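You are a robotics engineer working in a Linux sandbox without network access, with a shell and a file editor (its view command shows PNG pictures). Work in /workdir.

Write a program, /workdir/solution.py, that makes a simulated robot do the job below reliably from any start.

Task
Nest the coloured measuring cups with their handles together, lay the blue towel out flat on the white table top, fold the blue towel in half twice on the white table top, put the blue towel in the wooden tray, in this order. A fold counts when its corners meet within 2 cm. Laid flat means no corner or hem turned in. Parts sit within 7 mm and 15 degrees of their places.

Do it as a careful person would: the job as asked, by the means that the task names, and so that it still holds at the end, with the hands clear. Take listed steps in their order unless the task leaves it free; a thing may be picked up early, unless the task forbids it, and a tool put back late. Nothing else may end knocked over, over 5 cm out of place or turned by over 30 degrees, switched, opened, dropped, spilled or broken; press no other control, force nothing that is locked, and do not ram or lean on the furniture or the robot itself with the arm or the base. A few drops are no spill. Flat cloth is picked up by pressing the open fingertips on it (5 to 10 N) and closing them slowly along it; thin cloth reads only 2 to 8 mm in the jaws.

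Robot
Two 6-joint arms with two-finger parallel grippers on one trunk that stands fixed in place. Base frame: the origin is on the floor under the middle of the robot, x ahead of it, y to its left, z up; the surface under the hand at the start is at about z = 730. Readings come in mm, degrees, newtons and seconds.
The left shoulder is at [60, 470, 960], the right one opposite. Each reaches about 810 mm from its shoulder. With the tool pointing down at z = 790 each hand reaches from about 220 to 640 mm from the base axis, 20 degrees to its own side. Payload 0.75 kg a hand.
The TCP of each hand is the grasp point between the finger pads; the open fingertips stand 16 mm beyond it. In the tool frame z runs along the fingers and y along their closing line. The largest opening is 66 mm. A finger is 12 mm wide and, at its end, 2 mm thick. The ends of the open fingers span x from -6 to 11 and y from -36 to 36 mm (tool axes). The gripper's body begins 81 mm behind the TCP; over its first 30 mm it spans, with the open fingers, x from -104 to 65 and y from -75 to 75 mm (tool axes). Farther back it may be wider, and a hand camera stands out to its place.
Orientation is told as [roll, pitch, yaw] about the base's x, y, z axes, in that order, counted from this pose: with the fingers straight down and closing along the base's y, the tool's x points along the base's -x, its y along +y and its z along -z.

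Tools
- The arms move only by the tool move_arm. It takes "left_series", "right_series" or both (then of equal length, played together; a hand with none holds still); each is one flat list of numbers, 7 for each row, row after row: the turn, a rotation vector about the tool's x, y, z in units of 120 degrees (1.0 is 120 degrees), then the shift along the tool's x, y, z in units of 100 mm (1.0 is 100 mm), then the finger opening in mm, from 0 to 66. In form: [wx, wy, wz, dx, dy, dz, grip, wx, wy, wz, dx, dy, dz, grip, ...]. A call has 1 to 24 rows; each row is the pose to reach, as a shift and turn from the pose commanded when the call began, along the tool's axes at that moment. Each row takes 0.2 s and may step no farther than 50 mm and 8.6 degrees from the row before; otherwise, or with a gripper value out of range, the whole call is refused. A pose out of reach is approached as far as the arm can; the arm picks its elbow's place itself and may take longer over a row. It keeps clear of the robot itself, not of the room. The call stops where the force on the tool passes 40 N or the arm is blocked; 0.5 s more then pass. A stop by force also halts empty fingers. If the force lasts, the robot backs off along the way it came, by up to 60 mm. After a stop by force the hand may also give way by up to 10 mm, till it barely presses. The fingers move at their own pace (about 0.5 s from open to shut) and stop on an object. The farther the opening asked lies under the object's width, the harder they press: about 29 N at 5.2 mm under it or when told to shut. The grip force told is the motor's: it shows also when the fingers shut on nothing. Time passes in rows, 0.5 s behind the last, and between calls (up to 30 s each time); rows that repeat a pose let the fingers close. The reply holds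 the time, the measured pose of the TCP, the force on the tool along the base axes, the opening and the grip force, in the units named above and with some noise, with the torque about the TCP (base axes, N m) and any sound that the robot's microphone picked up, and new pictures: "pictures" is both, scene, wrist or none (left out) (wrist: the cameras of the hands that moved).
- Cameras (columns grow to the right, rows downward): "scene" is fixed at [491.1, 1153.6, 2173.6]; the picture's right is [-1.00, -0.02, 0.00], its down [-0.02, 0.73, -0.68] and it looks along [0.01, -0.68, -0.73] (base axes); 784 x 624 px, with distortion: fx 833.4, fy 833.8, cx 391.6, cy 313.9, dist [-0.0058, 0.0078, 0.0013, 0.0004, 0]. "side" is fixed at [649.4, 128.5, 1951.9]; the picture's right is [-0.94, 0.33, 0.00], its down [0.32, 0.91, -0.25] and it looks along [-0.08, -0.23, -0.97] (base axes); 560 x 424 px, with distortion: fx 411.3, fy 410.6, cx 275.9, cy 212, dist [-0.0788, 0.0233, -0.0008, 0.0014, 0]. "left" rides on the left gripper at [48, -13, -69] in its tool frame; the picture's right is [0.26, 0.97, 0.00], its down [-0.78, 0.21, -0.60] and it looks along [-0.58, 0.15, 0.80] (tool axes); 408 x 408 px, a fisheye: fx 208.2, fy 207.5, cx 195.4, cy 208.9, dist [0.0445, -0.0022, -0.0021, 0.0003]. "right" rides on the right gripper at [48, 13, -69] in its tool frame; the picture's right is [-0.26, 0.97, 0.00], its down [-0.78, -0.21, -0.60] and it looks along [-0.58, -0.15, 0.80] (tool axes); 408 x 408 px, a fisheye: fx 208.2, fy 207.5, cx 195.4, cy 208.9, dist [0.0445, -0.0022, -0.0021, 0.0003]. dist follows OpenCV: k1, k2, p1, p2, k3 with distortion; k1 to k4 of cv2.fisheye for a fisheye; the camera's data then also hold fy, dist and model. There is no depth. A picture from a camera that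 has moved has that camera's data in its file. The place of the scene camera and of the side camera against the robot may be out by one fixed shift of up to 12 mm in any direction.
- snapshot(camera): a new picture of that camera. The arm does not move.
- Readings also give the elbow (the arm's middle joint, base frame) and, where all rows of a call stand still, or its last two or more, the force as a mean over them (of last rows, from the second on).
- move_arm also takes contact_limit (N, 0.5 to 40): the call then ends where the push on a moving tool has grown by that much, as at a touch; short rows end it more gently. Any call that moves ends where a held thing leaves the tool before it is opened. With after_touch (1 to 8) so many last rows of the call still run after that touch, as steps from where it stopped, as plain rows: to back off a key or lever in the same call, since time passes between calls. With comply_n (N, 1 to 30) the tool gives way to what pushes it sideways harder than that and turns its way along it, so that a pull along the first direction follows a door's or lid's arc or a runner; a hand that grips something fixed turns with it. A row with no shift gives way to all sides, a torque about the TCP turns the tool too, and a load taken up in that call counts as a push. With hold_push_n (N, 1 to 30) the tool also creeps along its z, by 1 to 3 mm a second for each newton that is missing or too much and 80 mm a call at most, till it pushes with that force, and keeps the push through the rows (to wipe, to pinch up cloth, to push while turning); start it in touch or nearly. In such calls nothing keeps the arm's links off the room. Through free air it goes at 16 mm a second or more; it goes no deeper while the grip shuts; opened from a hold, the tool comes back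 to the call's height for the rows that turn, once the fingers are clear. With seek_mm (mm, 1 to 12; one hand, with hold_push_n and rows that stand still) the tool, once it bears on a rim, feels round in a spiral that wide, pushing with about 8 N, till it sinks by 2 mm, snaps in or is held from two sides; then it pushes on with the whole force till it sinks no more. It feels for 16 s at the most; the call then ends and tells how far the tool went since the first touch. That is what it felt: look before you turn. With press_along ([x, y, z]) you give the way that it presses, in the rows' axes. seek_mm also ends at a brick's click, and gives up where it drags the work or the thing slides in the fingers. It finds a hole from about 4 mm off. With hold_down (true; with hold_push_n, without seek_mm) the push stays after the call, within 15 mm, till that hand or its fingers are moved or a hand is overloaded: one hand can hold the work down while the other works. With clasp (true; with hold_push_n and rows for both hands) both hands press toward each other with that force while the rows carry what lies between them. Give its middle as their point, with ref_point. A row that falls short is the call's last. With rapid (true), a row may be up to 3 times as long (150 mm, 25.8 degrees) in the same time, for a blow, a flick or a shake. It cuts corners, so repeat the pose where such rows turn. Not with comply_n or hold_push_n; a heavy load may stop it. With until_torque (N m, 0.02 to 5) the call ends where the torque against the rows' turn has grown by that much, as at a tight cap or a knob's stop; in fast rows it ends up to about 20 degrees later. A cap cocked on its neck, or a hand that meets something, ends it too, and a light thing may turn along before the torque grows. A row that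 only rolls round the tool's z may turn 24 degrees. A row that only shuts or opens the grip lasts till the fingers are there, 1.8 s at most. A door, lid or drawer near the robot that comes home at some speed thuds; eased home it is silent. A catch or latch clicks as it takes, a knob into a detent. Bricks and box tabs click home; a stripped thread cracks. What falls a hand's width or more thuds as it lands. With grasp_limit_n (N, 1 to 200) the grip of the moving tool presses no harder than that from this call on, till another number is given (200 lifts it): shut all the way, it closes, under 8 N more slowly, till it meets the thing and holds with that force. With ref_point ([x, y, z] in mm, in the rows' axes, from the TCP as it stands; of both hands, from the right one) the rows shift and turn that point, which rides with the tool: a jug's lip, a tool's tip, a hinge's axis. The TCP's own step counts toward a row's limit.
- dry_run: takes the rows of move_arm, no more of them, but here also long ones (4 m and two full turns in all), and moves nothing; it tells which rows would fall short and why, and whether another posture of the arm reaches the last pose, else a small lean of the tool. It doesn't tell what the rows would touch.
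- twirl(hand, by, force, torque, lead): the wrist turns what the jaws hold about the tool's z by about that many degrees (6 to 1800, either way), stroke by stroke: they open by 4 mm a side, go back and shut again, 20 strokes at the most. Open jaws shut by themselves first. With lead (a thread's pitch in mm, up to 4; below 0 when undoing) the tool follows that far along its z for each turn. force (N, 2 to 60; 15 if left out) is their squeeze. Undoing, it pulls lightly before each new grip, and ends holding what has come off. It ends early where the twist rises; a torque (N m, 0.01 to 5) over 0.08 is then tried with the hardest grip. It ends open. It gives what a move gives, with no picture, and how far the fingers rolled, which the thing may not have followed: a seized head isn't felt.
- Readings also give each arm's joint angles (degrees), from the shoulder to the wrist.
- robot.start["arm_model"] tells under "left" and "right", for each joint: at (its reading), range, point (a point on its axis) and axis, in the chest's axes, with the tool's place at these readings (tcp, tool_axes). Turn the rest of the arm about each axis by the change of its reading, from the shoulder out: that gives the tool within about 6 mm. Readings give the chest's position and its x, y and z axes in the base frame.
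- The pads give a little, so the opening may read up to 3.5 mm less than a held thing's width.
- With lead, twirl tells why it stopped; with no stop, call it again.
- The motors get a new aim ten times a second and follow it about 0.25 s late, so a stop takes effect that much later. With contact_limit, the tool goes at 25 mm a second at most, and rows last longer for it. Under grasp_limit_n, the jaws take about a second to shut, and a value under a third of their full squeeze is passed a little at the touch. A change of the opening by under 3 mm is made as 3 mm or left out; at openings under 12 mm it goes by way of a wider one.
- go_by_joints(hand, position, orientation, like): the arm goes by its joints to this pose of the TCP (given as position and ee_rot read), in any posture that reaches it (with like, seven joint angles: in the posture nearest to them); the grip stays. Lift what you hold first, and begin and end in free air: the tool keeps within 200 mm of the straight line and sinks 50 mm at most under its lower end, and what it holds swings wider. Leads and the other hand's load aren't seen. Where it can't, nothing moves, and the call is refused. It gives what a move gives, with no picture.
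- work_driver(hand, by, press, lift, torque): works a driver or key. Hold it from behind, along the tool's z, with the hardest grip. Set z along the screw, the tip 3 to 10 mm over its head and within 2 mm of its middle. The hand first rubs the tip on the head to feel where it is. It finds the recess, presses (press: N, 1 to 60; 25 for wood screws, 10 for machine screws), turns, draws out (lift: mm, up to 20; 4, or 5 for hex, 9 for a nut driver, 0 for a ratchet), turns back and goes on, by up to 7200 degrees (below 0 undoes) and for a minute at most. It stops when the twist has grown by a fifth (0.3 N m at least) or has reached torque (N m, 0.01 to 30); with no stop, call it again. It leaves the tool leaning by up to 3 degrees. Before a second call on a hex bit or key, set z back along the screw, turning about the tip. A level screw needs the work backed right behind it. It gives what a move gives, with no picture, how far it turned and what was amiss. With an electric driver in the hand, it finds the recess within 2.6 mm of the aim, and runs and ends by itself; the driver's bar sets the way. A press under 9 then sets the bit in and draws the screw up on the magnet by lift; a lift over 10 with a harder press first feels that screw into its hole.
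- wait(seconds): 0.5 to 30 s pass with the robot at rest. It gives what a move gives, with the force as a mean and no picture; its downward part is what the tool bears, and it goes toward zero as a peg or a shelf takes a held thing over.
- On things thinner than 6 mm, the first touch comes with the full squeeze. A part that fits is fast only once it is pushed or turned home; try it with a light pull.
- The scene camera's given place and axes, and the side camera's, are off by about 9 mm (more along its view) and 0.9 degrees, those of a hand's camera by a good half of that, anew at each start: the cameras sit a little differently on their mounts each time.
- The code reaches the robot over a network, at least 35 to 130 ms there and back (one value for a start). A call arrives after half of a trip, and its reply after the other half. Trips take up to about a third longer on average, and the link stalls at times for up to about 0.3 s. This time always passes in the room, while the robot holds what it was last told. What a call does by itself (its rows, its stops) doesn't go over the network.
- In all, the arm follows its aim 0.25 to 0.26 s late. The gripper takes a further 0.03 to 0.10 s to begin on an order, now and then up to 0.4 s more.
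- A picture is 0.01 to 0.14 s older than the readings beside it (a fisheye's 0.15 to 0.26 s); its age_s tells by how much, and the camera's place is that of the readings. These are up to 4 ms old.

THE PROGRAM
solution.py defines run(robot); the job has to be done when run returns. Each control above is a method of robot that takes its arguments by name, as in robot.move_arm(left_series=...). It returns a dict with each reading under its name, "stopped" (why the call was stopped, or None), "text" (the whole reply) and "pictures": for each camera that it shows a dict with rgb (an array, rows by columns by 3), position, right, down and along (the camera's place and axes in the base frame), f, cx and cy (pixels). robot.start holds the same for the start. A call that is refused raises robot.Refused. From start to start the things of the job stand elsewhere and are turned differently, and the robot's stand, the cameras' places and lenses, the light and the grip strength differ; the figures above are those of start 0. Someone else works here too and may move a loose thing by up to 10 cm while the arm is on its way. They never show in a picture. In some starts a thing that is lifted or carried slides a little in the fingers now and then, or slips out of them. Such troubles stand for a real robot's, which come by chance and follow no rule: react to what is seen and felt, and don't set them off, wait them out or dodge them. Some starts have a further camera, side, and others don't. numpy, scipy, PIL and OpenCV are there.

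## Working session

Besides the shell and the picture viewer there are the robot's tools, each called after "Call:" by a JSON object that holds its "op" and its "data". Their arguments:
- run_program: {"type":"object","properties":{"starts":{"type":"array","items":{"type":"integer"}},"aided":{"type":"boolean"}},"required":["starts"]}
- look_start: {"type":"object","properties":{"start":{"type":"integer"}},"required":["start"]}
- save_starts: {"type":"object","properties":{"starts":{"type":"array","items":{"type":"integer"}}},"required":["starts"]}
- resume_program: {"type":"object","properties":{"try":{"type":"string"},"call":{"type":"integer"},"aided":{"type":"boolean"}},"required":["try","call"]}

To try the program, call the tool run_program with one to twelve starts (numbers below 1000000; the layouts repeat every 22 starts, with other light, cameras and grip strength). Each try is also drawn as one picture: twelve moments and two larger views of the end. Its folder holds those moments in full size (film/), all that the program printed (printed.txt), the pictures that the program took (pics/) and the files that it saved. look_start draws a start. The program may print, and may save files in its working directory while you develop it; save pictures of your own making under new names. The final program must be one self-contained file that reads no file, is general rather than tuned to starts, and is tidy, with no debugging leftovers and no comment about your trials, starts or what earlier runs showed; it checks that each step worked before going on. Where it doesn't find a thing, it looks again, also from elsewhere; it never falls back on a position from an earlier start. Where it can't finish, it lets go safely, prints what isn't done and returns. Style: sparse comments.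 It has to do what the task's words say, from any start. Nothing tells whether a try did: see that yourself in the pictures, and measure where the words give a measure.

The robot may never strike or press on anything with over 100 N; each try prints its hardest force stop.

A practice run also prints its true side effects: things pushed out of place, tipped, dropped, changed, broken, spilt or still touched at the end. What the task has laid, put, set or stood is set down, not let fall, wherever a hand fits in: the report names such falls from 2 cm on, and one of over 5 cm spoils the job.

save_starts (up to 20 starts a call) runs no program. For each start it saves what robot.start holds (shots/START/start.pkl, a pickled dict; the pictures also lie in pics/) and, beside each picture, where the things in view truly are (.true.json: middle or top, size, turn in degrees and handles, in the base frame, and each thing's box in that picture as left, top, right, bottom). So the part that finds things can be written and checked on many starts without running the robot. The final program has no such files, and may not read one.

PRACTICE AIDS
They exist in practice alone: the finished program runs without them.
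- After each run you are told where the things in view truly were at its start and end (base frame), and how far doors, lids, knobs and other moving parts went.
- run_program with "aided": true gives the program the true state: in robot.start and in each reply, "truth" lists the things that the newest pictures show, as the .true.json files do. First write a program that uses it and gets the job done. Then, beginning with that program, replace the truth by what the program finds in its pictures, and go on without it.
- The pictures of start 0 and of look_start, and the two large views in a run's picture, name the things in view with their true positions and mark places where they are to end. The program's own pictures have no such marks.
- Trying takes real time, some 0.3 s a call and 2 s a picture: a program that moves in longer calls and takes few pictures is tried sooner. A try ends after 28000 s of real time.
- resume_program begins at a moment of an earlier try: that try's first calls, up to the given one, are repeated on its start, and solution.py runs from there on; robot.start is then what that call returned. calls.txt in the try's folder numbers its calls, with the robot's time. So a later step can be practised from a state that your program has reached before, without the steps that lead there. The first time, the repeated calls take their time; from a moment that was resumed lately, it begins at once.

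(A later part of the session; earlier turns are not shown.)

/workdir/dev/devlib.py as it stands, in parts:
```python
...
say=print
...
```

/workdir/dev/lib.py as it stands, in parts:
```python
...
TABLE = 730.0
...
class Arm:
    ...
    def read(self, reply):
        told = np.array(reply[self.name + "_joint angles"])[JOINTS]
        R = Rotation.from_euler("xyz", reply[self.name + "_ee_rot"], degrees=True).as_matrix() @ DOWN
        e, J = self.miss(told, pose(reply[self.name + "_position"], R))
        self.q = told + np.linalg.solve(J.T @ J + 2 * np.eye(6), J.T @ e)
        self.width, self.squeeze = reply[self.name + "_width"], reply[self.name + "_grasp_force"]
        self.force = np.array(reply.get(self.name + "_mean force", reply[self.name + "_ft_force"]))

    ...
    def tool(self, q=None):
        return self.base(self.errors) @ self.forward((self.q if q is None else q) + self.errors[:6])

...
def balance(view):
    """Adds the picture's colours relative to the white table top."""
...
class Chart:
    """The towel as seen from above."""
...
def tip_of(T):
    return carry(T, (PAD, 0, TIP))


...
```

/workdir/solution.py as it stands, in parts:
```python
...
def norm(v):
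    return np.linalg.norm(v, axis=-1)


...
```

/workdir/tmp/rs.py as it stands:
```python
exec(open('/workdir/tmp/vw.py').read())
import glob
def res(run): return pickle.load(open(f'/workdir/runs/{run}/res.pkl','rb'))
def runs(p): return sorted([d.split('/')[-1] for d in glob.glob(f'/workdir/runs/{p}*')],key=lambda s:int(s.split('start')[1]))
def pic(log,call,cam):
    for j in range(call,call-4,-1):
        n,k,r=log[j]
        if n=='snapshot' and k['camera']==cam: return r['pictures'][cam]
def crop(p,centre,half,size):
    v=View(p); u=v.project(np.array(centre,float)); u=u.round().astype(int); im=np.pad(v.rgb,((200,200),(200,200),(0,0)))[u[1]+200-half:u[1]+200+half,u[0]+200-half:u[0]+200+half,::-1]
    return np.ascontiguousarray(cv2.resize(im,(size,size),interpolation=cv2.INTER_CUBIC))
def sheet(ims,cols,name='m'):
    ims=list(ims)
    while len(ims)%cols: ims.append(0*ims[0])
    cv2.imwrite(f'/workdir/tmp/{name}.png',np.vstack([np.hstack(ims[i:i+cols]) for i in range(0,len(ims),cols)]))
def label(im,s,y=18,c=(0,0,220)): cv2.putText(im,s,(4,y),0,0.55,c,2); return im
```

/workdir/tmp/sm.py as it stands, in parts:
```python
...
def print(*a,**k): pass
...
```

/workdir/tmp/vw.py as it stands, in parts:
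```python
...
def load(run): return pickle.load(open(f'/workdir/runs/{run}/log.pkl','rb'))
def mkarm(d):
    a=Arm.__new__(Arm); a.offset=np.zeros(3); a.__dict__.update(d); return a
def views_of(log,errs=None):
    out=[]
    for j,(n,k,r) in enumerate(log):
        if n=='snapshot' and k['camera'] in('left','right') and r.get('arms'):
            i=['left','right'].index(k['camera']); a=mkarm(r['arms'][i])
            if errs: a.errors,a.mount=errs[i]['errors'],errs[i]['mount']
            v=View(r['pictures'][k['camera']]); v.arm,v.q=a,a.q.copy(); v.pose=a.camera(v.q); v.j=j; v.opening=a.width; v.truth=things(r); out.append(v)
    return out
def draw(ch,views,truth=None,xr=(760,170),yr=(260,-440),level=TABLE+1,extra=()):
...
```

Call:
{"op": "run_program", "data": {"starts": [22,24,25,30,31,32,33,35,36,38,41,43], "aided": true}}

```text
start 22: the program ran to its end; ended at 1850 s after 1126 calls; force stops 0; side effects: checked towel is still touched; picture: runs/050_start22/film.png
truly, at the start (base frame, mm): plastic measure middle [636.0, 111.0, 753.0], turned 6.0 degrees; plastic measure middle [681.0, -105.0, 753.0], turned 37.0 degrees; plastic measure middle [308.0, 231.0, 753.0], turned -155.0 degrees; plastic measure middle [350.0, 98.0, 752.0], turned 174.0 degrees; plastic measure middle [545.0, 270.0, 752.0], turned 146.0 degrees; plastic measure middle [519.0, -9.0, 752.0], turned -3.0 degrees; plastic measure middle [337.0, -41.0, 751.0], turned 172.0 degrees; blue towel middle [505.0, -223.0, 758.0], its own corners [[544.0, -225.0, 731.0], [477.0, -349.0, 731.0], [553.0, -265.0, 731.0], [487.0, -93.0, 731.0]], 18% lying open; white table top top [595.0, -190.0, 730.0], turned 90.0 degrees; wooden tray top [555.0, -499.0, 736.0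], turned -93.0 degrees
truly, at the end (base frame, mm): plastic measure middle [445.0, 265.0, 753.0], turned 91.0 degrees; plastic measure middle [442.0, 266.0, 757.0], turned 99.0 degrees; plastic measure middle [446.0, 265.0, 761.0], turned 92.0 degrees; plastic measure middle [444.0, 264.0, 764.0], turned 96.0 degrees; plastic measure middle [447.0, 264.0, 768.0], turned 90.0 degrees; plastic measure middle [446.0, 265.0, 771.0], turned 90.0 degrees; plastic measure middle [445.0, 265.0, 775.0], turned 91.0 degrees; blue towel middle [389.0, 89.0, 1120.0], its own corners [[450.0, 135.0, 899.0], [387.0, 128.0, 1235.0], [333.0, 94.0, 1301.0], [413.0, 33.0, 941.0]], 9% lying open; white table top top [595.0, -190.0, 730.0], turned 90.0 degrees; wooden tray top [555.0, -499.0, 736.0], turned -93.0 degrees
N387/1 - - !sured_one - - - - r !l_slipped - !sured_one - r D89 a42 e29 r F40 b29 C43 - - - - - - - - - !the_towel - - END

start 24: the program ran to its end; ended at 424 s after 326 calls; force stops 0; side effects: none; picture: runs/050_start24/film.png
truly, at the start (base frame, mm): plastic measure middle [507.0, 167.0, 753.0], turned -7.0 degrees; plastic measure middle [549.0, -22.0, 753.0], turned 13.0 degrees; plastic measure middle [387.0, 332.0, 753.0], turned 59.0 degrees; plastic measure middle [316.0, 174.0, 752.0], turned 150.0 degrees; plastic measure middle [666.0, 244.0, 752.0], turned 97.0 degrees; plastic measure middle [394.0, 38.0, 752.0], turned -157.0 degrees; plastic measure middle [284.0, 15.0, 751.0], turned -67.0 degrees; blue towel middle [430.0, -224.0, 759.0], its own corners [[491.0, -216.0, 733.0], [394.0, -338.0, 731.0], [469.0, -304.0, 767.0], [406.0, -92.0, 731.0]], 19% lying open; white table top top [545.0, -140.0,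 730.0], turned 90.0 degrees; wooden tray top [526.0, -454.0, 736.0], turned -91.0 degrees; wooden tray middle [526.0, -454.0, 745.0], turned -91.0 degrees
truly, at the end (base frame, mm): plastic measure middle [517.0, 284.0, 753.0], turned 0.0 degrees; plastic measure middle [517.0, 285.0, 757.0], turned -3.0 degrees; plastic measure middle [517.0, 285.0, 761.0], turned -1.0 degrees; plastic measure middle [518.0, 284.0, 764.0], turned 0.0 degrees; plastic measure middle [518.0, 283.0, 768.0], turned 0.0 degrees; plastic measure middle [394.0, 38.0, 752.0], turned -157.0 degrees; plastic measure middle [284.0, 15.0, 751.0], turned -67.0 degrees; blue towel middle [430.0, -224.0, 759.0], its own corners [[491.0, -216.0, 733.0], [394.0, -338.0, 731.0], [469.0, -304.0, 767.0], [406.0, -92.0, 731.0]], 19% lying open; white table top top [545.0, -140.0, 730.0], turned 90.0 degrees; wooden tray top [526.0, -454.0, 736.0], turned -91.0 degrees; wooden tray middle [526.0, -454.0, 745.0], turned -91.0 degrees
END the cups are not nested

start 25: the program ran to its end; ended at 1850 s after 1136 calls; force stops 0; side effects: none; picture: runs/050_start25/film.png
truly, at the start (base frame, mm): plastic measure middle [592.0, 128.0, 753.0], turned 1.0 degrees; plastic measure middle [626.0, -2.0, 753.0], turned 3.0 degrees; plastic measure middle [421.0, 209.0, 753.0], turned -175.0 degrees; plastic measure middle [406.0, 92.0, 752.0], turned -167.0 degrees; plastic measure middle [699.0, 264.0, 752.0], turned 150.0 degrees; plastic measure middle [444.0, -9.0, 752.0], turned 8.0 degrees; plastic measure middle [330.0, -128.0, 751.0], turned -80.0 degrees; blue towel middle [453.0, -268.0, 761.0], its own corners [[500.0, -259.0, 731.0], [437.0, -385.0, 731.0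], [483.0, -346.0, 794.0], [438.0, -138.0, 731.0]], 18% lying open; white table top top [595.0, -190.0, 730.0], turned 90.0 degrees; wooden tray top [548.0, -504.0, 736.0], turned -93.0 degrees; wooden tray middle [548.0, -504.0, 745.0], turned -93.0 degrees
truly, at the end (base frame, mm): plastic measure middle [435.0, 233.0, 753.0], turned 0.0 degrees; plastic measure middle [433.0, 233.0, 757.0], turned -6.0 degrees; plastic measure middle [432.0, 236.0, 761.0], turned -2.0 degrees; plastic measure middle [432.0, 238.0, 764.0], turned -1.0 degrees; plastic measure middle [433.0, 237.0, 768.0], turned 0.0 degrees; plastic measure middle [434.0, 236.0, 771.0], turned 2.0 degrees; plastic measure middle [435.0, 232.0, 775.0], turned 0.0 degrees; blue towel middle [353.0, -68.0, 744.0], its own corners [[427.0, 101.0, 731.0], [369.0, 79.0, 733.0], [340.0, -107.0, 732.0], [316.0, -83.0, 731.0]], 29% lying open; white table top top [595.0, -190.0, 730.0], turned 90.0 degrees; wooden tray top [548.0, -504.0, 736.0], turned -93.0 degrees
N647/4 - - !the_towel - - - - - - - - - - - - - r r !the_towel - r C11 h15 !e_fingers h19 !_of_reach h21 - - END

start 30: the program ran to its end; ended at 1851 s after 1152 calls; force stops 0; side effects: none; picture: runs/050_start30/film.png
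truly, at the start (base frame, mm): plastic measure middle [525.0, 133.0, 753.0], turned -11.0 degrees; plastic measure middle [614.0, -82.0, 753.0], turned 7.0 degrees; plastic measure middle [321.0, 305.0, 753.0], turned 76.0 degrees; plastic measure middle [305.0, 159.0, 752.0], turned 2.0 degrees; plastic measure middle [494.0, 283.0, 752.0], turned -23.0 degrees; plastic measure middle [341.0, -52.0, 752.0], turned -90.0 degrees; plastic measure middle [248.0, 18.0, 751.0], turned -79.0 degrees; blue towel middle [455.0, -173.0, 758.0], its own corners [[494.0, -175.0, 731.0], [427.0, -299.0, 731.0], [503.0, -215.0, 731.0], [437.0, -43.0, 731.0]], 18% lying open; white table top top [545.0, -140.0, 730.0], turned 90.0 degrees; wooden tray top [395.0, -451.0, 736.0], turned -78.0 degrees
truly, at the end (base frame, mm): plastic measure middle [460.0, 280.0, 753.0], turned 0.0 degrees; plastic measure middle [461.0, 278.0, 757.0], turned -1.0 degrees; plastic measure middle [461.0, 279.0, 761.0], turned -1.0 degrees; plastic measure middle [459.0, 277.0, 764.0], turned 0.0 degrees; plastic measure middle [458.0, 278.0, 768.0], turned 2.0 degrees; plastic measure middle [458.0, 279.0, 771.0], turned 5.0 degrees; plastic measure middle [461.0, 280.0, 775.0], turned 1.0 degrees; blue towel middle [380.0, -124.0, 741.0], its own corners [[391.0, -207.0, 731.0], [343.0, 40.0, 739.0], [443.0, 55.0, 733.0], [407.0, -272.0, 731.0]], 39% lying open; white table top top [545.0, -140.0, 730.0], turned 90.0 degrees; wooden tray top [395.0, -451.0, 736.0], turned -78.0 degrees; wooden tray middle [395.0, -451.0, 745.0], turned -78.0 degrees
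N390/2 - - - !sured_one - - r D31 !the_towel - A22 B36 r !sured_one - r F7 c18 !sured_one - E54 a20 D21 c24 B15 !the_towel - f25 h35 !_of_reach h42 - - - - - END

start 31: the program ran to its end; ended at 933 s after 625 calls; force stops 0; side effects: none; picture: runs/050_start31/film.png
truly, at the start (base frame, mm): plastic measure middle [522.0, 187.0, 753.0], turned 88.0 degrees; plastic measure middle [574.0, 14.0, 753.0], turned -18.0 degrees; plastic measure middle [301.0, 265.0, 753.0], turned -4.0 degrees; plastic measure middle [364.0, 151.0, 752.0], turned -178.0 degrees; plastic measure middle [545.0, 336.0, 752.0], turned 12.0 degrees; plastic measure middle [415.0, 36.0, 752.0], turned -151.0 degrees; plastic measure middle [245.0, 1.0, 751.0], turned -93.0 degrees; blue towel middle [494.0, -216.0, 764.0], its own corners [[537.0, -209.0, 731.0], [470.0, -337.0, 731.0], [537.0, -307.0, 781.0], [473.0, -82.0, 731.0]], 18% lying open; white table top top [545.0, -140.0, 730.0], turned 90.0 degrees; wooden tray top [371.0, -488.0, 736.0], turned -98.0 degrees
truly, at the end (base frame, mm): plastic measure middle [473.0, 284.0, 753.0], turned 6.0 degrees; plastic measure middle [474.0, 285.0, 757.0], turned 6.0 degrees; plastic measure middle [474.0, 286.0, 761.0], turned 9.0 degrees; plastic measure middle [474.0, 285.0, 764.0], turned 7.0 degrees; plastic measure middle [475.0, 284.0, 768.0], turned 9.0 degrees; plastic measure middle [474.0, 284.0, 771.0], turned 5.0 degrees; plastic measure middle [245.0, -1.0, 751.0], turned -91.0 degrees; blue towel middle [494.0, -216.0, 764.0], its own corners [[537.0, -209.0, 731.0], [470.0, -337.0, 731.0], [537.0, -307.0, 781.0], [473.0, -82.0, 731.0]], 18% lying open; white table top top [545.0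, -140.0, 730.0], turned 90.0 degrees; wooden tray top [371.0, -488.0, 736.0], turned -98.0 degrees; wooden tray middle [371.0, -488.0, 745.0], turned -98.0 degrees
END the cups are not nested

start 32: the program ran to its end; ended at 1850 s after 1110 calls; force stops 0; side effects: checked towel is still touched; picture: runs/050_start32/film.png
truly, at the start (base frame, mm): plastic measure middle [520.0, 108.0, 753.0], turned -5.0 degrees; plastic measure middle [600.0, -63.0, 753.0], turned -29.0 degrees; plastic measure middle [303.0, 257.0, 753.0], turned 147.0 degrees; plastic measure middle [307.0, 101.0, 752.0], turned -156.0 degrees; plastic measure middle [599.0, 237.0, 752.0], turned 14.0 degrees; plastic measure middle [367.0, -31.0, 752.0], turned 150.0 degrees; plastic measure middle [246.0, 1.0, 751.0], turned 13.0 degrees; blue towel middle [433.0, -270.0, 759.0], its own corners [[482.0, -263.0, 731.0], [426.0, -396.0, 731.0], [498.0, -327.0, 743.0], [401.0, -126.0, 731.0]], 19% lying open; white table top top [545.0, -190.0, 730.0], turned 90.0 degrees; wooden tray top [468.0, -540.0, 736.0], turned -96.0 degrees
truly, at the end (base frame, mm): plastic measure middle [466.0, 245.0, 753.0], turned 31.0 degrees; plastic measure middle [469.0, 244.0, 757.0], turned 27.0 degrees; plastic measure middle [468.0, 244.0, 761.0], turned 28.0 degrees; plastic measure middle [468.0, 241.0, 764.0], turned 29.0 degrees; plastic measure middle [469.0, 239.0, 768.0], turned 30.0 degrees; plastic measure middle [470.0, 239.0, 771.0], turned 25.0 degrees; plastic measure middle [469.0, 244.0, 775.0], turned 28.0 degrees; blue towel middle [363.0, 101.0, 1059.0], its own corners [[317.0, 100.0, 825.0], [289.0, 81.0, 1075.0], [349.0, 66.0, 1253.0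], [380.0, 118.0, 908.0]], 8% lying open; white table top top [545.0, -190.0, 730.0], turned 90.0 degrees; wooden tray top [468.0, -540.0, 736.0], turned -96.0 degrees
truly, parts that move: second window handle turns from 0 (shut) to 90 (open) degrees: 0 at the start, 0 to 0 on the way, 0 at the end
N376/1 - - - - - - - - - - - - - - r !the_towel - d110 r r r F52 c36 B50 a51 - - - - END

start 33: the program ran to its end; ended at 1850 s after 1158 calls; force stops 0; side effects: checked towel is still touched; picture: runs/050_start33/film.png
truly, at the start (base frame, mm): plastic measure middle [604.0, 163.0, 753.0], turned 0.0 degrees; plastic measure middle [630.0, -53.0, 753.0], turned -78.0 degrees; plastic measure middle [416.0, 268.0, 753.0], turned -164.0 degrees; plastic measure middle [358.0, 118.0, 752.0], turned 159.0 degrees; plastic measure middle [722.0, 301.0, 752.0], turned -76.0 degrees; plastic measure middle [280.0, 284.0, 752.0], turned 97.0 degrees; plastic measure middle [315.0, -25.0, 751.0], turned -42.0 degrees; blue towel middle [455.0, -173.0, 758.0], its own corners [[494.0, -175.0, 731.0], [427.0, -299.0, 731.0], [503.0, -215.0, 731.0], [437.0, -43.0, 731.0]], 18% lying open; white table top top [545.0, -140.0, 730.0], turned 90.0 degrees; wooden tray top [431.0, -449.0, 736.0], turned -79.0 degrees; wooden tray middle [431.0, -449.0, 745.0], turned -79.0 degrees
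truly, at the end (base frame, mm): plastic measure middle [435.0, 288.0, 753.0], turned 0.0 degrees; plastic measure middle [434.0, 287.0, 757.0], turned -6.0 degrees; plastic measure middle [434.0, 288.0, 761.0], turned -7.0 degrees; plastic measure middle [435.0, 292.0, 764.0], turned 1.0 degrees; plastic measure middle [435.0, 290.0, 768.0], turned 0.0 degrees; plastic measure middle [435.0, 291.0, 771.0], turned -2.0 degrees; plastic measure middle [434.0, 288.0, 775.0], turned -3.0 degrees; blue towel middle [373.0, -92.0, 761.0], its own corners [[342.0, 64.0, 735.0], [313.0, -36.0, 734.0], [325.0, -170.0, 764.0], [438.0, 28.0, 766.0]], 24% lying open; white table top top [545.0, -140.0, 730.0], turned 90.0 degrees; wooden tray top [431.0, -449.0, 736.0], turned -79.0 degrees; wooden tray middle [431.0, -449.0, 745.0], turned -79.0 degrees
truly, parts that move: second window handle turns from 0 (shut) to 90 (open) degrees: 0 at the start, 0 to 0 on the way, 0 at the end
N464/3 - - - - - F67 !the_towel - C21 b11 E54 D56 !the_towel - r r !the_towel - A19 a14 - - - - - - - - - - END

start 35: the program ran to its end; ended at 1851 s after 1187 calls; force stops 0; side effects: checked towel is still touched; picture: runs/050_start35/film.png
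truly, at the start (base frame, mm): plastic measure middle [592.0, 70.0, 753.0], turned -2.0 degrees; plastic measure middle [699.0, -116.0, 753.0], turned 9.0 degrees; plastic measure middle [354.0, 179.0, 753.0], turned 149.0 degrees; plastic measure middle [392.0, -23.0, 752.0], turned 179.0 degrees; plastic measure middle [676.0, 208.0, 752.0], turned -34.0 degrees; plastic measure middle [356.0, -131.0, 752.0], turned -90.0 degrees; plastic measure middle [278.0, 30.0, 751.0], turned -97.0 degrees; blue towel middle [505.0, -273.0, 758.0], its own corners [[544.0, -275.0, 731.0], [477.0, -399.0, 731.0], [553.0, -315.0, 731.0], [487.0, -143.0, 731.0]], 18% lying open; white table top top [595.0, -240.0, 730.0], turned 90.0 degrees; wooden tray top [458.0, -545.0, 736.0], turned -89.0 degrees; wooden tray middle [458.0, -545.0, 745.0], turned -89.0 degrees
truly, at the end (base frame, mm): plastic measure middle [432.0, 183.0, 753.0], turned -4.0 degrees; plastic measure middle [431.0, 182.0, 757.0], turned -2.0 degrees; plastic measure middle [431.0, 180.0, 761.0], turned -4.0 degrees; plastic measure middle [432.0, 180.0, 764.0], turned -7.0 degrees; plastic measure middle [434.0, 181.0, 768.0], turned -3.0 degrees; plastic measure middle [434.0, 183.0, 771.0], turned -4.0 degrees; plastic measure middle [436.0, 186.0, 775.0], turned -4.0 degrees; blue towel middle [380.0, 102.0, 1095.0], its own corners [[444.0, 96.0, 881.0], [379.0, 197.0, 1101.0], [367.0, 73.0, 1232.0], [393.0, 136.0, 965.0]], 11% lying open; white table top top [595.0, -240.0, 730.0], turned 90.0 degrees; wooden tray top [459.0, -546.0, 736.0], turned -89.0 degrees
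N445/1 - - - - - - - - r F5 c13 A24 e7 B20 D20 r r e44 r r B18 h31 !e_fingers h31 q88 s33- - - - END

start 36: the program ran to its end; ended at 1851 s after 1191 calls; force stops 0; side effects: none; picture: runs/050_start36/film.png
truly, at the start (base frame, mm): plastic measure middle [643.0, 163.0, 753.0], turned -4.0 degrees; plastic measure middle [633.0, -65.0, 753.0], turned -12.0 degrees; plastic measure middle [360.0, 277.0, 753.0], turned -27.0 degrees; plastic measure middle [371.0, 144.0, 752.0], turned -174.0 degrees; plastic measure middle [549.0, 309.0, 752.0], turned 25.0 degrees; plastic measure middle [479.0, 5.0, 752.0], turned 174.0 degrees; plastic measure middle [308.0, 10.0, 751.0], turned -63.0 degrees; blue towel middle [453.0, -209.0, 760.0], its own corners [[497.0, -202.0, 731.0], [424.0, -332.0, 731.0], [505.0, -274.0, 748.0], [443.0, -80.0, 731.0]], 18% lying open; white table top top [545.0, -140.0, 730.0], turned 90.0 degrees; wooden tray top [370.0, -454.0, 736.0], turned -85.0 degrees; wooden tray middle [370.0, -454.0, 745.0], turned -85.0 degrees
truly, at the end (base frame, mm): plastic measure middle [519.0, 283.0, 753.0], turned 0.0 degrees; plastic measure middle [518.0, 285.0, 757.0], turned 3.0 degrees; plastic measure middle [518.0, 284.0, 761.0], turned 3.0 degrees; plastic measure middle [517.0, 285.0, 764.0], turned -2.0 degrees; plastic measure middle [516.0, 287.0, 768.0], turned -3.0 degrees; plastic measure middle [517.0, 287.0, 771.0], turned -1.0 degrees; plastic measure middle [519.0, 282.0, 775.0], turned -5.0 degrees; blue towel middle [501.0, -48.0, 736.0], its own corners [[501.0, 202.0, 731.0], [398.0, -141.0, 739.0], [513.0, -296.0, 743.0], [350.0, -18.0, 740.0]], 49% lying open; white table top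 top [545.0, -140.0, 730.0], turned 90.0 degrees; wooden tray top [370.0, -454.0, 736.0], turned -85.0 degrees; wooden tray middle [370.0, -454.0, 745.0], turned -85.0 degrees
truly, parts that move: second window handle turns from 0 (shut) to 90 (open) degrees: 0 at the start, 0 to 0 on the way, 0 at the end
N416/0 - - !the_towel - - - - r A29 c26 D16 f14 E3 r B3 h8 !_of_reach h8 !_of_reach h8 !sured_one h8 !_of_reach h8 - - - - !the_towel - - - - - !the_towel - !the_towel - !the_towel END

start 38: the program ran to its end; ended at 1855 s after 1123 calls; force stops 0; side effects: checked towel is still touched; picture: runs/050_start38/film.png
truly, at the start (base frame, mm): plastic measure middle [583.0, 112.0, 753.0], turned -5.0 degrees; plastic measure middle [570.0, -115.0, 753.0], turned 58.0 degrees; plastic measure middle [265.0, 231.0, 753.0], turned -104.0 degrees; plastic measure middle [323.0, 103.0, 752.0], turned 179.0 degrees; plastic measure middle [520.0, 238.0, 752.0], turned 6.0 degrees; plastic measure middle [353.0, -6.0, 752.0], turned -165.0 degrees; plastic measure middle [242.0, -96.0, 751.0], turned -77.0 degrees; blue towel middle [329.0, -224.0, 759.0], its own corners [[376.0, -215.0, 731.0], [331.0, -363.0, 731.0], [378.0, -280.0, 788.0], [294.0, -97.0, 731.0]], 19% lying open; white table top top [495.0, -190.0, 730.0], turned 90.0 degrees; wooden tray top [471.0, -551.0, 736.0], turned -87.0 degrees; wooden tray middle [471.0, -551.0, 745.0], turned -87.0 degrees
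truly, at the end (base frame, mm): plastic measure middle [406.0, 251.0, 753.0], turned 61.0 degrees; plastic measure middle [406.0, 252.0, 757.0], turned 62.0 degrees; plastic measure middle [407.0, 250.0, 761.0], turned 61.0 degrees; plastic measure middle [407.0, 248.0, 764.0], turned 61.0 degrees; plastic measure middle [405.0, 250.0, 768.0], turned 61.0 degrees; plastic measure middle [404.0, 251.0, 771.0], turned 61.0 degrees; plastic measure middle [404.0, 256.0, 775.0], turned 67.0 degrees; blue towel middle [398.0, -77.0, 874.0], its own corners [[458.0, 12.0, 838.0], [330.0, -198.0, 739.0], [454.0, -8.0, 760.0], [396.0, -91.0, 981.0]], 18% lying open; white table top top [495.0, -190.0, 730.0], turned 90.0 degrees; wooden tray top [471.0, -551.0, 736.0], turned -87.0 degrees
truly, parts that move: second window handle turns from 0 (shut) to 90 (open) degrees: 0 at the start, 0 to 0 on the way, 0 at the end
N338/1 - - - !the_towel - - - - - - - - r A76 D45 b30 F25 !sured_one - C26 e35 C29 f60 - - - - - - END

start 41: the program ran to its end; ended at 1852 s after 1101 calls; force stops 0; side effects: checked towel is still touched; picture: runs/050_start41/film.png
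truly, at the start (base frame, mm): plastic measure middle [520.0, 108.0, 753.0], turned -5.0 degrees; plastic measure middle [646.0, -122.0, 753.0], turned -1.0 degrees; plastic measure middle [370.0, 259.0, 753.0], turned 3.0 degrees; plastic measure middle [346.0, 128.0, 752.0], turned 169.0 degrees; plastic measure middle [631.0, 250.0, 752.0], turned -172.0 degrees; plastic measure middle [329.0, -86.0, 752.0], turned -159.0 degrees; plastic measure middle [202.0, 19.0, 751.0], turned 109.0 degrees; blue towel middle [463.0, -263.0, 755.0], its own corners [[504.0, -241.0, 731.0], [481.0, -386.0, 731.0], [515.0, -313.0, 756.0], [384.0, -137.0, 731.0]], 21% lying open; white table top top [545.0, -190.0, 730.0], turned 90.0 degrees; wooden tray top [369.0, -524.0, 736.0], turned -96.0 degrees; wooden tray middle [369.0, -524.0, 745.0], turned -96.0 degrees
truly, at the end (base frame, mm): plastic measure middle [439.0, 239.0, 753.0], turned 0.0 degrees; plastic measure middle [440.0, 238.0, 757.0], turned 1.0 degrees; plastic measure middle [440.0, 238.0, 761.0], turned 0.0 degrees; plastic measure middle [440.0, 236.0, 764.0], turned 0.0 degrees; plastic measure middle [438.0, 236.0, 768.0], turned 1.0 degrees; plastic measure middle [436.0, 237.0, 771.0], turned 3.0 degrees; plastic measure middle [438.0, 235.0, 775.0], turned 4.0 degrees; blue towel middle [617.0, -118.0, 856.0], its own corners [[582.0, -252.0, 758.0], [607.0, -260.0, 757.0], [646.0, 28.0, 755.0], [635.0, 12.0, 760.0]], 9% lying open; white table top top [545.0, -190.0, 730.0], turned 90.0 degrees; wooden tray top [369.0, -524.0, 736.0], turned -96.0 degrees; wooden tray middle [369.0, -524.0, 745.0], turned -96.0 degrees
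truly, parts that move: second window handle turns from 0 (shut) to 90 (open) degrees: 0 at the start, 0 to 0 on the way, 0 at the end
N507/1 - - - - - - - - - - - - - - - - - - - - - - E13 END

start 43: the program ran to its end; ended at 1850 s after 1164 calls; force stops 0; side effects: checked towel is still touched; picture: runs/050_start43/film.png
truly, at the start (base frame, mm): plastic measure middle [520.0, 158.0, 753.0], turned -5.0 degrees; plastic measure middle [602.0, -38.0, 753.0], turned -1.0 degrees; plastic measure middle [337.0, 286.0, 753.0], turned -163.0 degrees; plastic measure middle [350.0, 167.0, 752.0], turned 7.0 degrees; plastic measure middle [702.0, 221.0, 752.0], turned 47.0 degrees; plastic measure middle [351.0, -22.0, 752.0], turned -105.0 degrees; plastic measure middle [275.0, 44.0, 751.0], turned -87.0 degrees; blue towel middle [491.0, -213.0, 761.0], its own corners [[531.0, -204.0, 731.0], [459.0, -328.0, 731.0], [534.0, -293.0, 746.0], [492.0, -50.0, 738.0]], 18% lying open; white table top top [545.0, -140.0, 730.0], turned 90.0 degrees; wooden tray top [395.0, -474.0, 736.0], turned -75.0 degrees; wooden tray middle [395.0, -474.0, 745.0], turned -75.0 degrees
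truly, at the end (base frame, mm): plastic measure middle [433.0, 281.0, 753.0], turned 0.0 degrees; plastic measure middle [434.0, 281.0, 757.0], turned 0.0 degrees; plastic measure middle [434.0, 281.0, 761.0], turned 2.0 degrees; plastic measure middle [431.0, 278.0, 764.0], turned -1.0 degrees; plastic measure middle [430.0, 277.0, 768.0], turned -1.0 degrees; plastic measure middle [431.0, 278.0, 771.0], turned 1.0 degrees; plastic measure middle [434.0, 280.0, 775.0], turned 0.0 degrees; blue towel middle [497.0, -63.0, 938.0], its own corners [[587.0, 144.0, 830.0], [502.0, -250.0, 805.0], [452.0, -243.0, 1032.0], [490.0, 106.0, 1038.0]], 26% lying open; white table top top [545.0, -140.0, 730.0], turned 90.0 degrees; wooden tray top [395.0, -474.0, 736.0], turned -75.0 degrees; wooden tray middle [395.0, -474.0, 745.0], turned -75.0 degrees
truly, parts that move: second window handle turns from 0 (shut) to 90 (open) degrees: 0 at the start, 0 to 0 on the way, 0 at the end
N347/0 - - - - - - - - - r E16 d19 F22 a18 B33 c17 F16 C26 - - - - - - - - r END
```

```bash
cd /workdir; for s in 24 31; do echo == $s; grep -v "^  \|^##" runs/050_start$s/dbg.txt | cut -c1-110 | uniq -c | tail -22; done; echo; grep -v "^  \|^##" runs/050_start25/dbg.txt | cut -c1-110 | uniq -c | head -40
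```

```text
== 24
      1 green left 0 [ 0.5 -0.1 -0.9] nest
      1 teal left 30 [-1.   0.1 -0.5] [450. 182.]
      1 teal left 30 [ 0.1  0.6 -0.1] [450. 168.]
      1 teal left 0 [ 0.8 -0.   1.4] nest
      2 the pink cup is not in its place
      1 pink left 0 [ 0.1  1.1 -1.2] nest
      1 the pink cup is not in its place
      1 pink left 0 [ 0.2  1.  -1.5] nest
      1 the pink cup is not in its place
      1 pink left 0 [ 0.2  1.1 -1.1] nest
      1 the pink cup is not in its place
      1 pink left 0 [-0.7  1.4 -1.1] nest
      1 the pink cup is not in its place
      1 pink left 0 [-0.4  1.6 -1.3] nest
      1 the pink cup is not in its place
      1 pink left 0 [ 0.2  1.3 -1.1] nest
      1 the pink cup is not in its place
      1 pink left 0 [ 0.2  0.7 -1.8] nest
      2 the pink cup is not in its place
      1 pink left 0 [ 0.2  1.6 -0.8] nest
      1 the pink cup is not in its place
      1 wall 390 pics 54 sim 423
== 31
      1 the nest is not in its place
      1 yellow left 0 [ 2.1 -1.4  1.4] nest
      1 the nest is not in its place
      1 yellow left 0 [0.7 1.  0.7] nest
      1 the nest is not in its place
      1 yellow left 0 [ 2.1  1.4 -0.2] nest
      1 the nest is not in its place
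      1 yellow left 0 [-0.9 -1.2 -0.6] nest
      1 the nest is not in its place
      1 yellow left 0 [ 0.6 -3.   0.2] nest
      1 green left 0 [-0.2 -0.1  0.4] nest
      1 teal left 0 [ 0.4  0.2 -0. ] nest
      2 the pink cup is not in its place
      1 pink left 0 [-2.   2.2  1.1] nest
      1 the pink cup caught on the rim
      1 the pink cup is not in its place
      1 pink left 0 [-1.9  2.2  2.4] nest
      1 the pink cup is not where it was put
      1 purple left 0 [0.3 0.5 1.6] nest
      1 purple left 0 [-1.2 -1.2 -0.2] nest
      1 the nest is not in its place
      1 wall 1160 pics 94 sim 933

      1 yellow left 0 [-0.6 -0.1  1.6] [324. 154.]
      1 red left -12 [-0.  -0.7  1.6] [410. 230.]
      1 orange right 43 [-1.4 -0.8  0.6] [310.   0.]
      1 the orange cup is not where it was put
      2 the orange cup is not in its place
      1 orange left 0 [0.7 0.4 0.7] nest
      1 orange left 0 [ 1.4  0.2 -1.2] nest
      1 yellow left 0 [-0.2  0.5  1.5] nest
      1 the yellow cup caught on the rim
      1 yellow left 0 [0.7 0.3 0.3] nest
      1 green left 0 [-3.3  4.1  1.3] nest
      1 teal left 43 [-0.8 -1.1 -0.7] [324.  84.]
      1 teal left 0 [ 0.6  0.9 -0.1] nest
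      1 teal left 0 [-0.2  0.   0.1] nest
      1 pink left 12 [0.  0.6 1.3] nest
      1 pink right -12 [-0.2 -0.7 -0.6] [338.  56.]
      1 pink left 0 [ 1.   0.2 -0.7] nest
      1 purple right 0 [-0.1  0.4  0.8] [282.  28.]
      1 purple left 0 [ 0.  -0.   0.1] nest
      2 STOP stopped in row 12 (right hand): the held thing left the tool
      1 STOP stopped in row 15 (left hand): the held thing left the tool;
      1 STOP stopped in row 12 (right hand): the held thing left the tool
      1 wall 3147 pics 176 sim 1850
```

```bash
cd /workdir && python3 - <<'E' 2>&1 | cut -c1-330
exec(open('/workdir/tmp/rs.py').read())
for run in runs('050'):
    R=res(run); s=''
    for r in R:
        if r['label']=='hang':
            c=np.array(r['o']['own_corners']) if r['o'] else None
            s+=f" {r['length']:.0f}/{'?' if c is None else round(r['tip'][2]-c[:,2].min())}"
        elif r['label']=='end': s+='E'
        elif r['label']=='hem': s+=f"H{r['score']:.1f}"
        elif r['label']=='scan' and r['used'] is not None: s+='|'
    print(run[9:],s)
E
```

```text
22  272/298 410/422 370/400 386/398 418/415EEH0.6||||||||| 434/434 310/404 178/301 162/303 340/364 292/332 308/318 364/373EH0.0 316/356 342/357
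24 
25  296/313 416/443 398/411 322/390 362/374 418/425EH0.0 430/486 434/479 270/309 314/330 326/380 310/339 370/398EH0.0|||| 220/312
30  332/355 256/312 376/382 416/417EH0.8|||||||||||||| 156/178 374/380 246/347 352/364
31 
32  210/338 200/308 372/379 374/389 192/434 216/231 246/256 0/178 332/344EH0.0 248/288 426/433 388/394 340/338 452/463EH0.6||||||||| 432/426 284/432 292/343 324/336
33  210/256 372/418 356/379 440/442EH0.6||||||||| 238/409 228/251 328/396 338/345 344/357 374/392EH0.0 290/300 364/416 166/244 152/247 178/341
35  254/285 360/425 404/412 340/425 208/334 224/394 410/409EH0.5||||||||||||| 308/439 212/298
36  260/281 362/397 376/379 366/372 398/406EH0.6H0.6|||||||| 284/312 402/417 396/404 326/346 298/297 358/362 358/361EH0.0
38  228/331 268/290 384/410 430/440EH0.0 348/394 366/349 290/389 218/312 342/360 440/434EEH0.6||||||||| 394/419 318/324 332/351 352/354 282/303 324/386
41  354/377 230/230 304/360 358/366 346/354 322/324 370/398EH0.0 384/391 230/357 228/265 354/373 384/386EH0.0 328/424 162/219 294/371 336/322 298/340 350/361 338/380 316/322 380/382EH0.0|
43  378/380 398/418 170/420 294/315 370/424 342/422 252/299 366/373EH0.0||||||||| 388/406 124/364 244/327 192/230 318/343 304/369 298/335 402/411EH0.5|
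```

```bash
cd /workdir && python3 - <<'E' 2>&1 | cut -c1-330
exec(open('/workdir/tmp/rs.py').read())
run='050_start41'; R=res(run); log=load(run); V=views_of(log); ims=[]
H=[r for r in R if r['label']=='hang'][:8]; S=[r for r in R if r['label']=='scan']
for r in H:
    s=[x for x in S if x['call']<r['call']][-1]; vs=[balance(v) for v in V if v.j<=s['call']][-4:]; ch=Chart(vs)
    tips=[tip_of(mkarm(x[2]['arms'][1]).tool()) for x in log[s['call']:r['call']] if x[2].get('arms') and x[2]['arms'][1]['grip']==0]
    a=cv2.resize(draw(ch,vs,np.array(s['truth']['own_corners']),xr=(620,200),yr=(200,-400),extra=tips[:1]),(380,266))
    b=cv2.resize(pic(log,r['call'],'left')['rgb'][...,::-1],(266,266))
    c=np.array(r['o']['own_corners']); say((r['tip']-c).round().astype(int).tolist(),r['o']['top_z'])
    ims.append(label(np.hstack([a,b]),f"{r['length']:.0f}/{round(r['tip'][2]-c[:,2].min())}"))
sheet(ims,2)
E
```

```text
[[4, -6, 244], [22, 11, 377], [-99, 63, 263], [-18, -5, 22]] 1287.0
[[8, -24, 50], [12, -9, 43], [15, -36, 171], [-58, 19, 230]] 1317.0
[[-15, -7, 234], [-1, -24, 360], [-75, 38, 272], [-2, 20, 77]] 1287.0
[[-62, -16, 265], [2, 23, 60], [-24, -25, 252], [-42, 50, 366]] 1286.0
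[[-18, -95, 205], [-11, 59, 354], [46, -72, 213], [-35, -43, 8]] 1303.0
[[-60, -89, 306], [-13, -19, 27], [-36, -81, 10], [-68, -5, 324]] 1310.0
[[-3, 17, 35], [19, -6, 327], [-60, 75, 398], [-44, -87, 160]] 1300.0
[[-89, -38, 391], [25, -83, 162], [-19, -10, 45], [-5, -19, 317]] 1295.0
```

View /workdir/tmp/m.png

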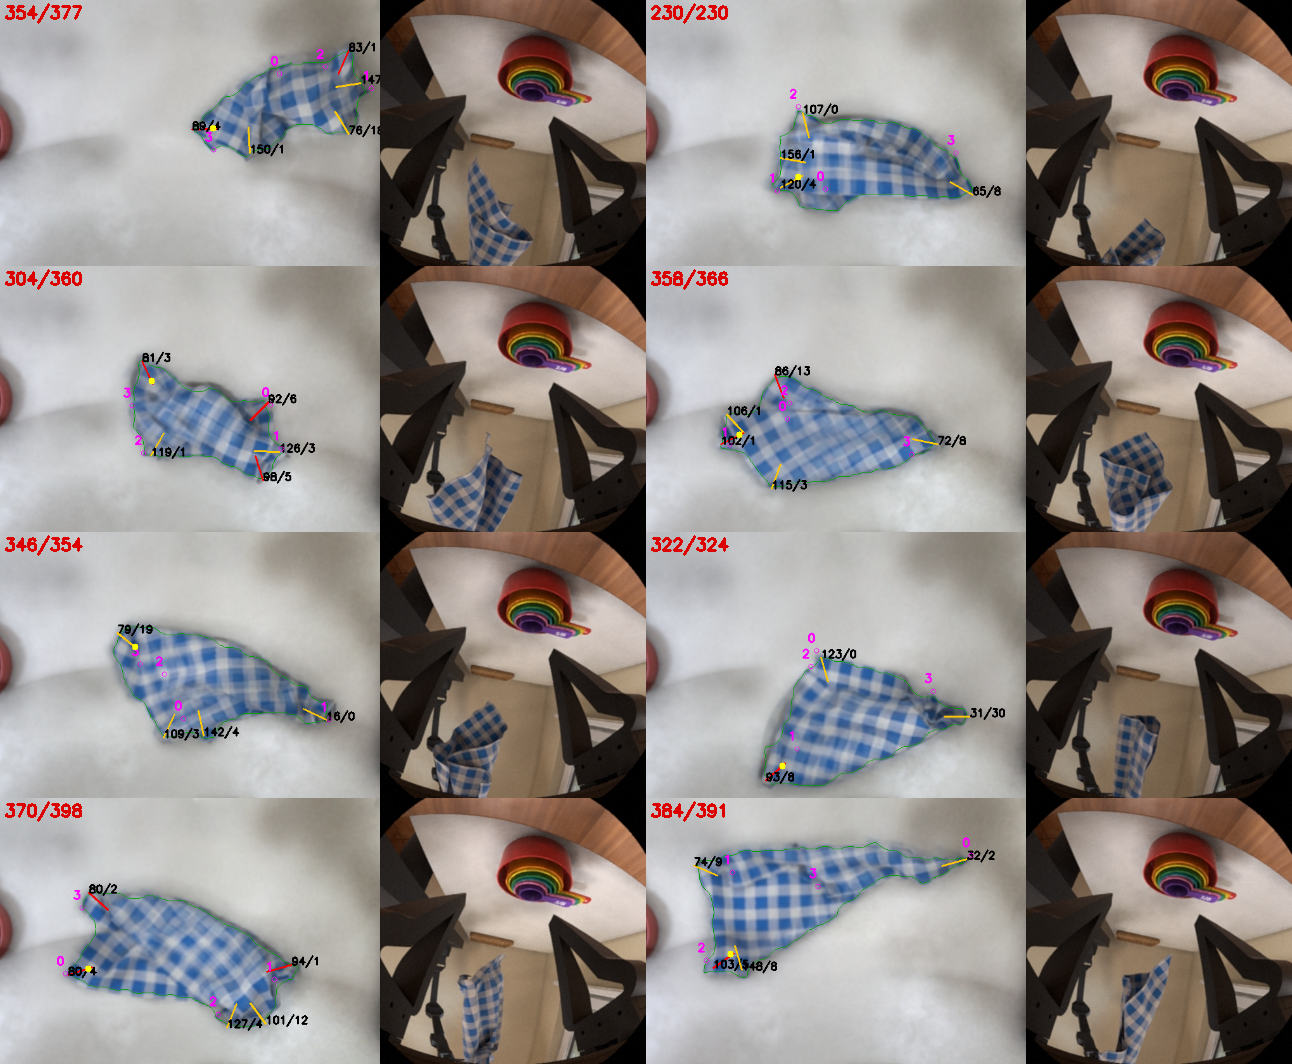

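```bash
cd /workdir && grep -l rapid dev/*.py src*/*.py runs/*/solution.py 2>/dev/null | head; ls runs | cut -c1-3 | uniq -c | tr '\n' ' '; ls; ls runs/050_start41; python3 - <<'E' 2>&1 | cut -c1-330
exec(open('/workdir/tmp/rs.py').read())
for run in runs('050'):
    R=res(run); H=[r for r in R if r['label']=='hang']
    if not H: continue
    r=H[0]; c=np.array(r['o']['own_corners']); say(run[9:],norm(r['tip']-c).round().astype(int).tolist(),(r['tip']-c)[:,2].round().astype(int).tolist(), r['o']['lies_open'])
E
```

```text
      1 003       4 004       1 005       4 006       4 007       2 008       2 009       2 010       1 011       1 012       1 013       1 014       1 015       1 016       1 017       1 018       1 019       1 020       1 021       1 022       1 023       1 024       1 025       1 026       1 027       1 028       1 029       1 030       1 031       1 032       1 033       1 034       1 035       1 036       1 037       1 038       1 039       1 040       1 041       1 042       1 043      12 044       1 045      12 046       1 047       1 048      12 049      12 050 build.py
dev
pics
runs
shots
solution.py
src
src_044
src_046
src_049
start0
tmp
calls.txt
dbg.txt
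film
film.png
log.pkl
pics
printed.txt
res.pkl
solution.py
state.pkl
survey.pkl
22 [168, 311, 142, 25] [157, 298, 136, 24] 0.11
25 [165, 322, 249, 46] [164, 313, 245, 37] 0.11
30 [192, 366, 254, 9] [186, 355, 244, 8] 0.13
32 [242, 347, 194, 93] [240, 338, 165, 90] 0.11
33 [130, 263, 136, 21] [119, 256, 133, 21] 0.11
35 [154, 291, 124, 22] [147, 285, 120, 21] 0.11
36 [136, 298, 126, 19] [123, 281, 115, 19] 0.11
38 [160, 345, 286, 31] [160, 331, 283, 28] 0.11
41 [244, 378, 288, 29] [244, 377, 263, 22] 0.12
43 [190, 386, 285, 39] [167, 380, 280, 36] 0.1
```

```bash
cd /workdir && python3 - <<'E' 2>&1 | cut -c1-330
exec(open('/workdir/tmp/rs.py').read())
ims=[]
for run in runs('050'):
    R=res(run); log=load(run); H=[r for r in R if r['label']=='hang']
    if not H: continue
    r=H[0]; V=views_of(log[:r['call']+1]); s=[x for x in R if x['label']=='scan'][0]; vs=[balance(v) for v in V if v.j<=s['call']][-4:]; ch=Chart(vs,TABLE+15)
    tips=[tip_of(mkarm(x[2]['arms'][1]).tool()) for x in log[s['call']:r['call']] if x[2].get('arms') and x[2]['arms'][1]['grip']==0]
    m=ch.middle.round(); a=draw(ch,vs,np.array(s['truth']['own_corners']),xr=(m[0]+130,m[0]-130),yr=(m[1]+190,m[1]-190),level=TABLE+15,extra=tips[:1])
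    b=cv2.resize(np.ascontiguousarray(pic(log,r['call'],'left')['rgb'][::-1,::-1,::-1][:240,100:340]),(260,260))
    c=np.array(r['o']['own_corners'])
    ims.append(label(np.hstack([a,b]),f"{run[9:]} {r['length']:.0f}/{round(r['tip'][2]-c[:,2].min())}"))
sheet(ims,2)
E
```

```text
(no output)
```

View /workdir/tmp/m.png

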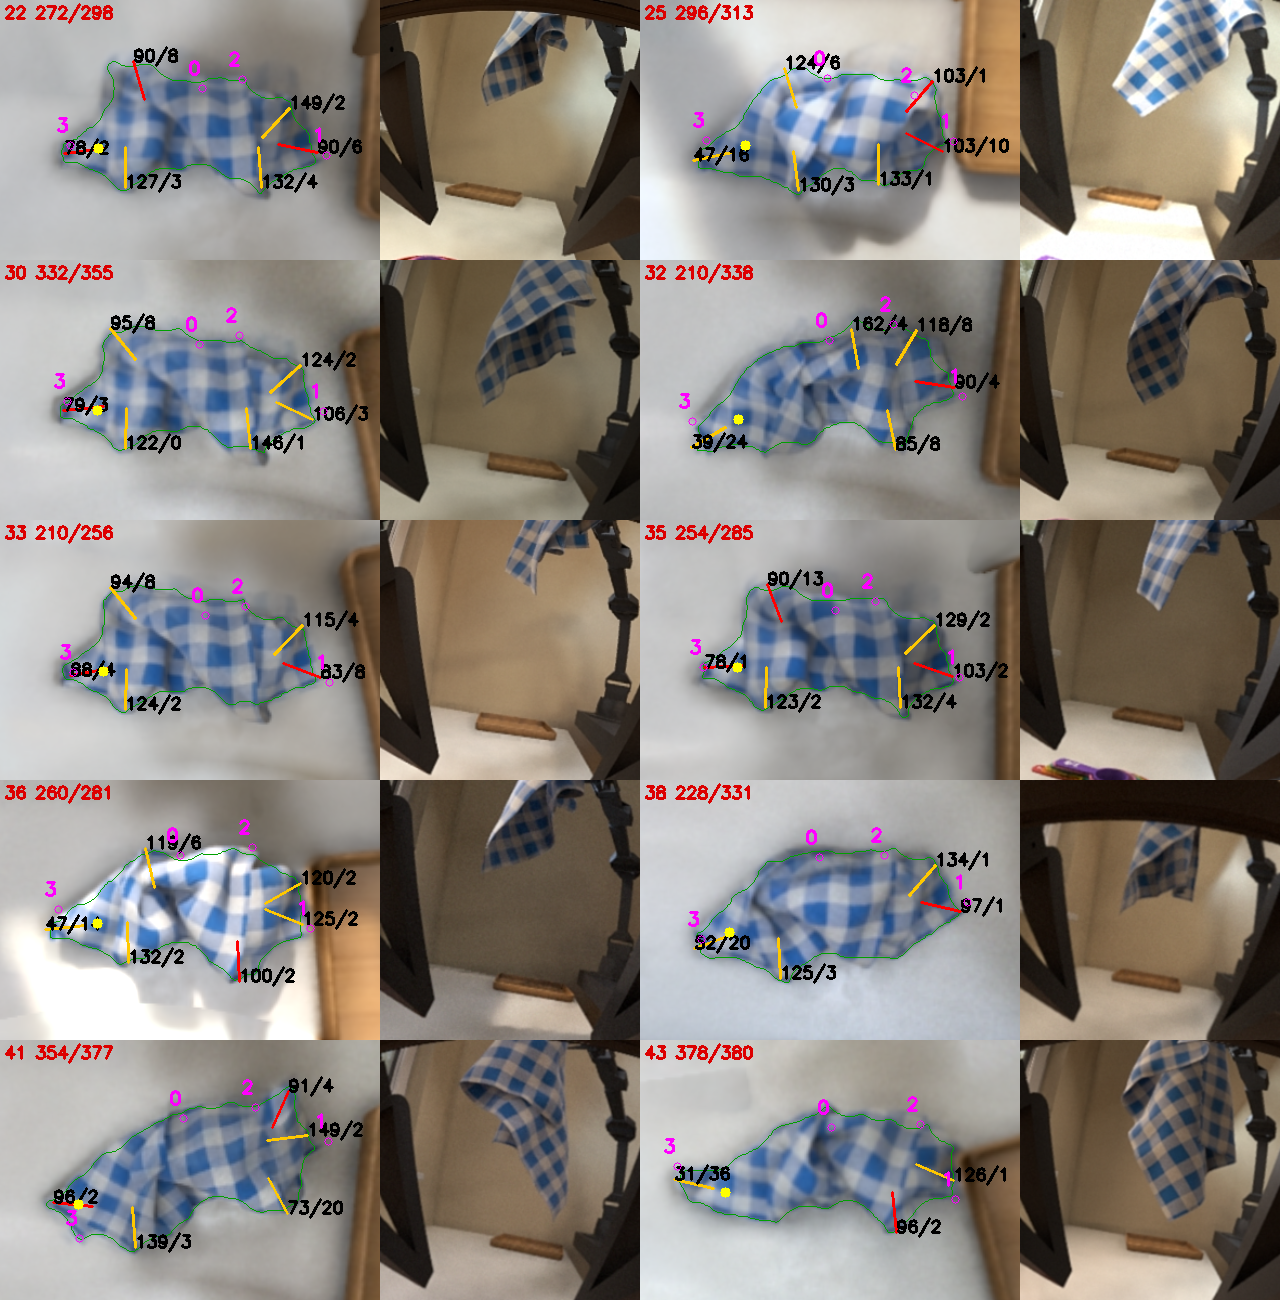

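```bash
cd /workdir && python3 - <<'E' 2>&1 | cut -c1-330
exec(open('/workdir/tmp/rs.py').read())
ims=[]
for run in runs('050'):
    R=res(run); H=[r for r in R if r['label']=='hang']; log=None
    for r in H:
        s=[x for x in R if x['label']=='scan' and x['call']<r['call']][-1]
        c=np.array(r['o']['own_corners']); d=norm(r['tip']-c)
        if s['share']>0.6 or d.max()>440:
            say(run[9:],r['call'],round(s['share'],2),d.round().astype(int).tolist(),(r['tip']-c)[:,2].round().astype(int).tolist(), r['o']['lies_open'],r['o']['top_z']-round(r['tip'][2]))
            log=log or load(run)
            b=cv2.resize(np.ascontiguousarray(pic(log,r['call'],'left')['rgb'][::-1,::-1,::-1][:280,80:360]),(320,320))
            ims.append(label(b,f"{run[9:]} {r['call']} {s['share']:.2f} {d.max():.0f}"))
sheet(ims[:12],4)
E
```

```text
22 806 0.98 [437, 204, 25, 343] [434, 204, 17, 342] 0.11 22.0
25 517 0.41 [374, 43, 228, 449] [374, 37, 228, 443] 0.13 7.0
25 682 0.34 [255, 487, 402, 33] [240, 486, 396, 23] 0.14 -4.0
25 711 0.48 [398, 36, 235, 483] [396, 20, 234, 479] 0.14 1.0
32 405 0.35 [357, 41, 220, 441] [356, 36, 216, 434] 0.14 16.0
32 682 0.31 [256, 466, 374, 11] [255, 463, 370, -8] 0.14 18.0
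32 1005 0.94 [429, 206, 22, 347] [426, 203, 21, 347] 0.1 23.0
33 441 0.36 [445, 213, 33, 350] [442, 195, 22, 348] 0.11 23.0
33 848 0.97 [202, 416, 350, 34] [201, 409, 349, 25] 0.16 25.0
35 1136 0.21 [445, 224, 27, 362] [439, 210, 27, 351] 0.11 30.0
38 383 0.34 [442, 155, 93, 418] [440, 151, 88, 413] 0.11 -3.0
38 575 0.36 [380, 32, 199, 443] [379, 32, 197, 434] 0.14 15.0
38 958 0.87 [32, 343, 425, 192] [22, 337, 419, 190] 0.11 26.0
43 894 0.97 [196, 413, 350, 31] [195, 406, 349, 25] 0.16 24.0
```

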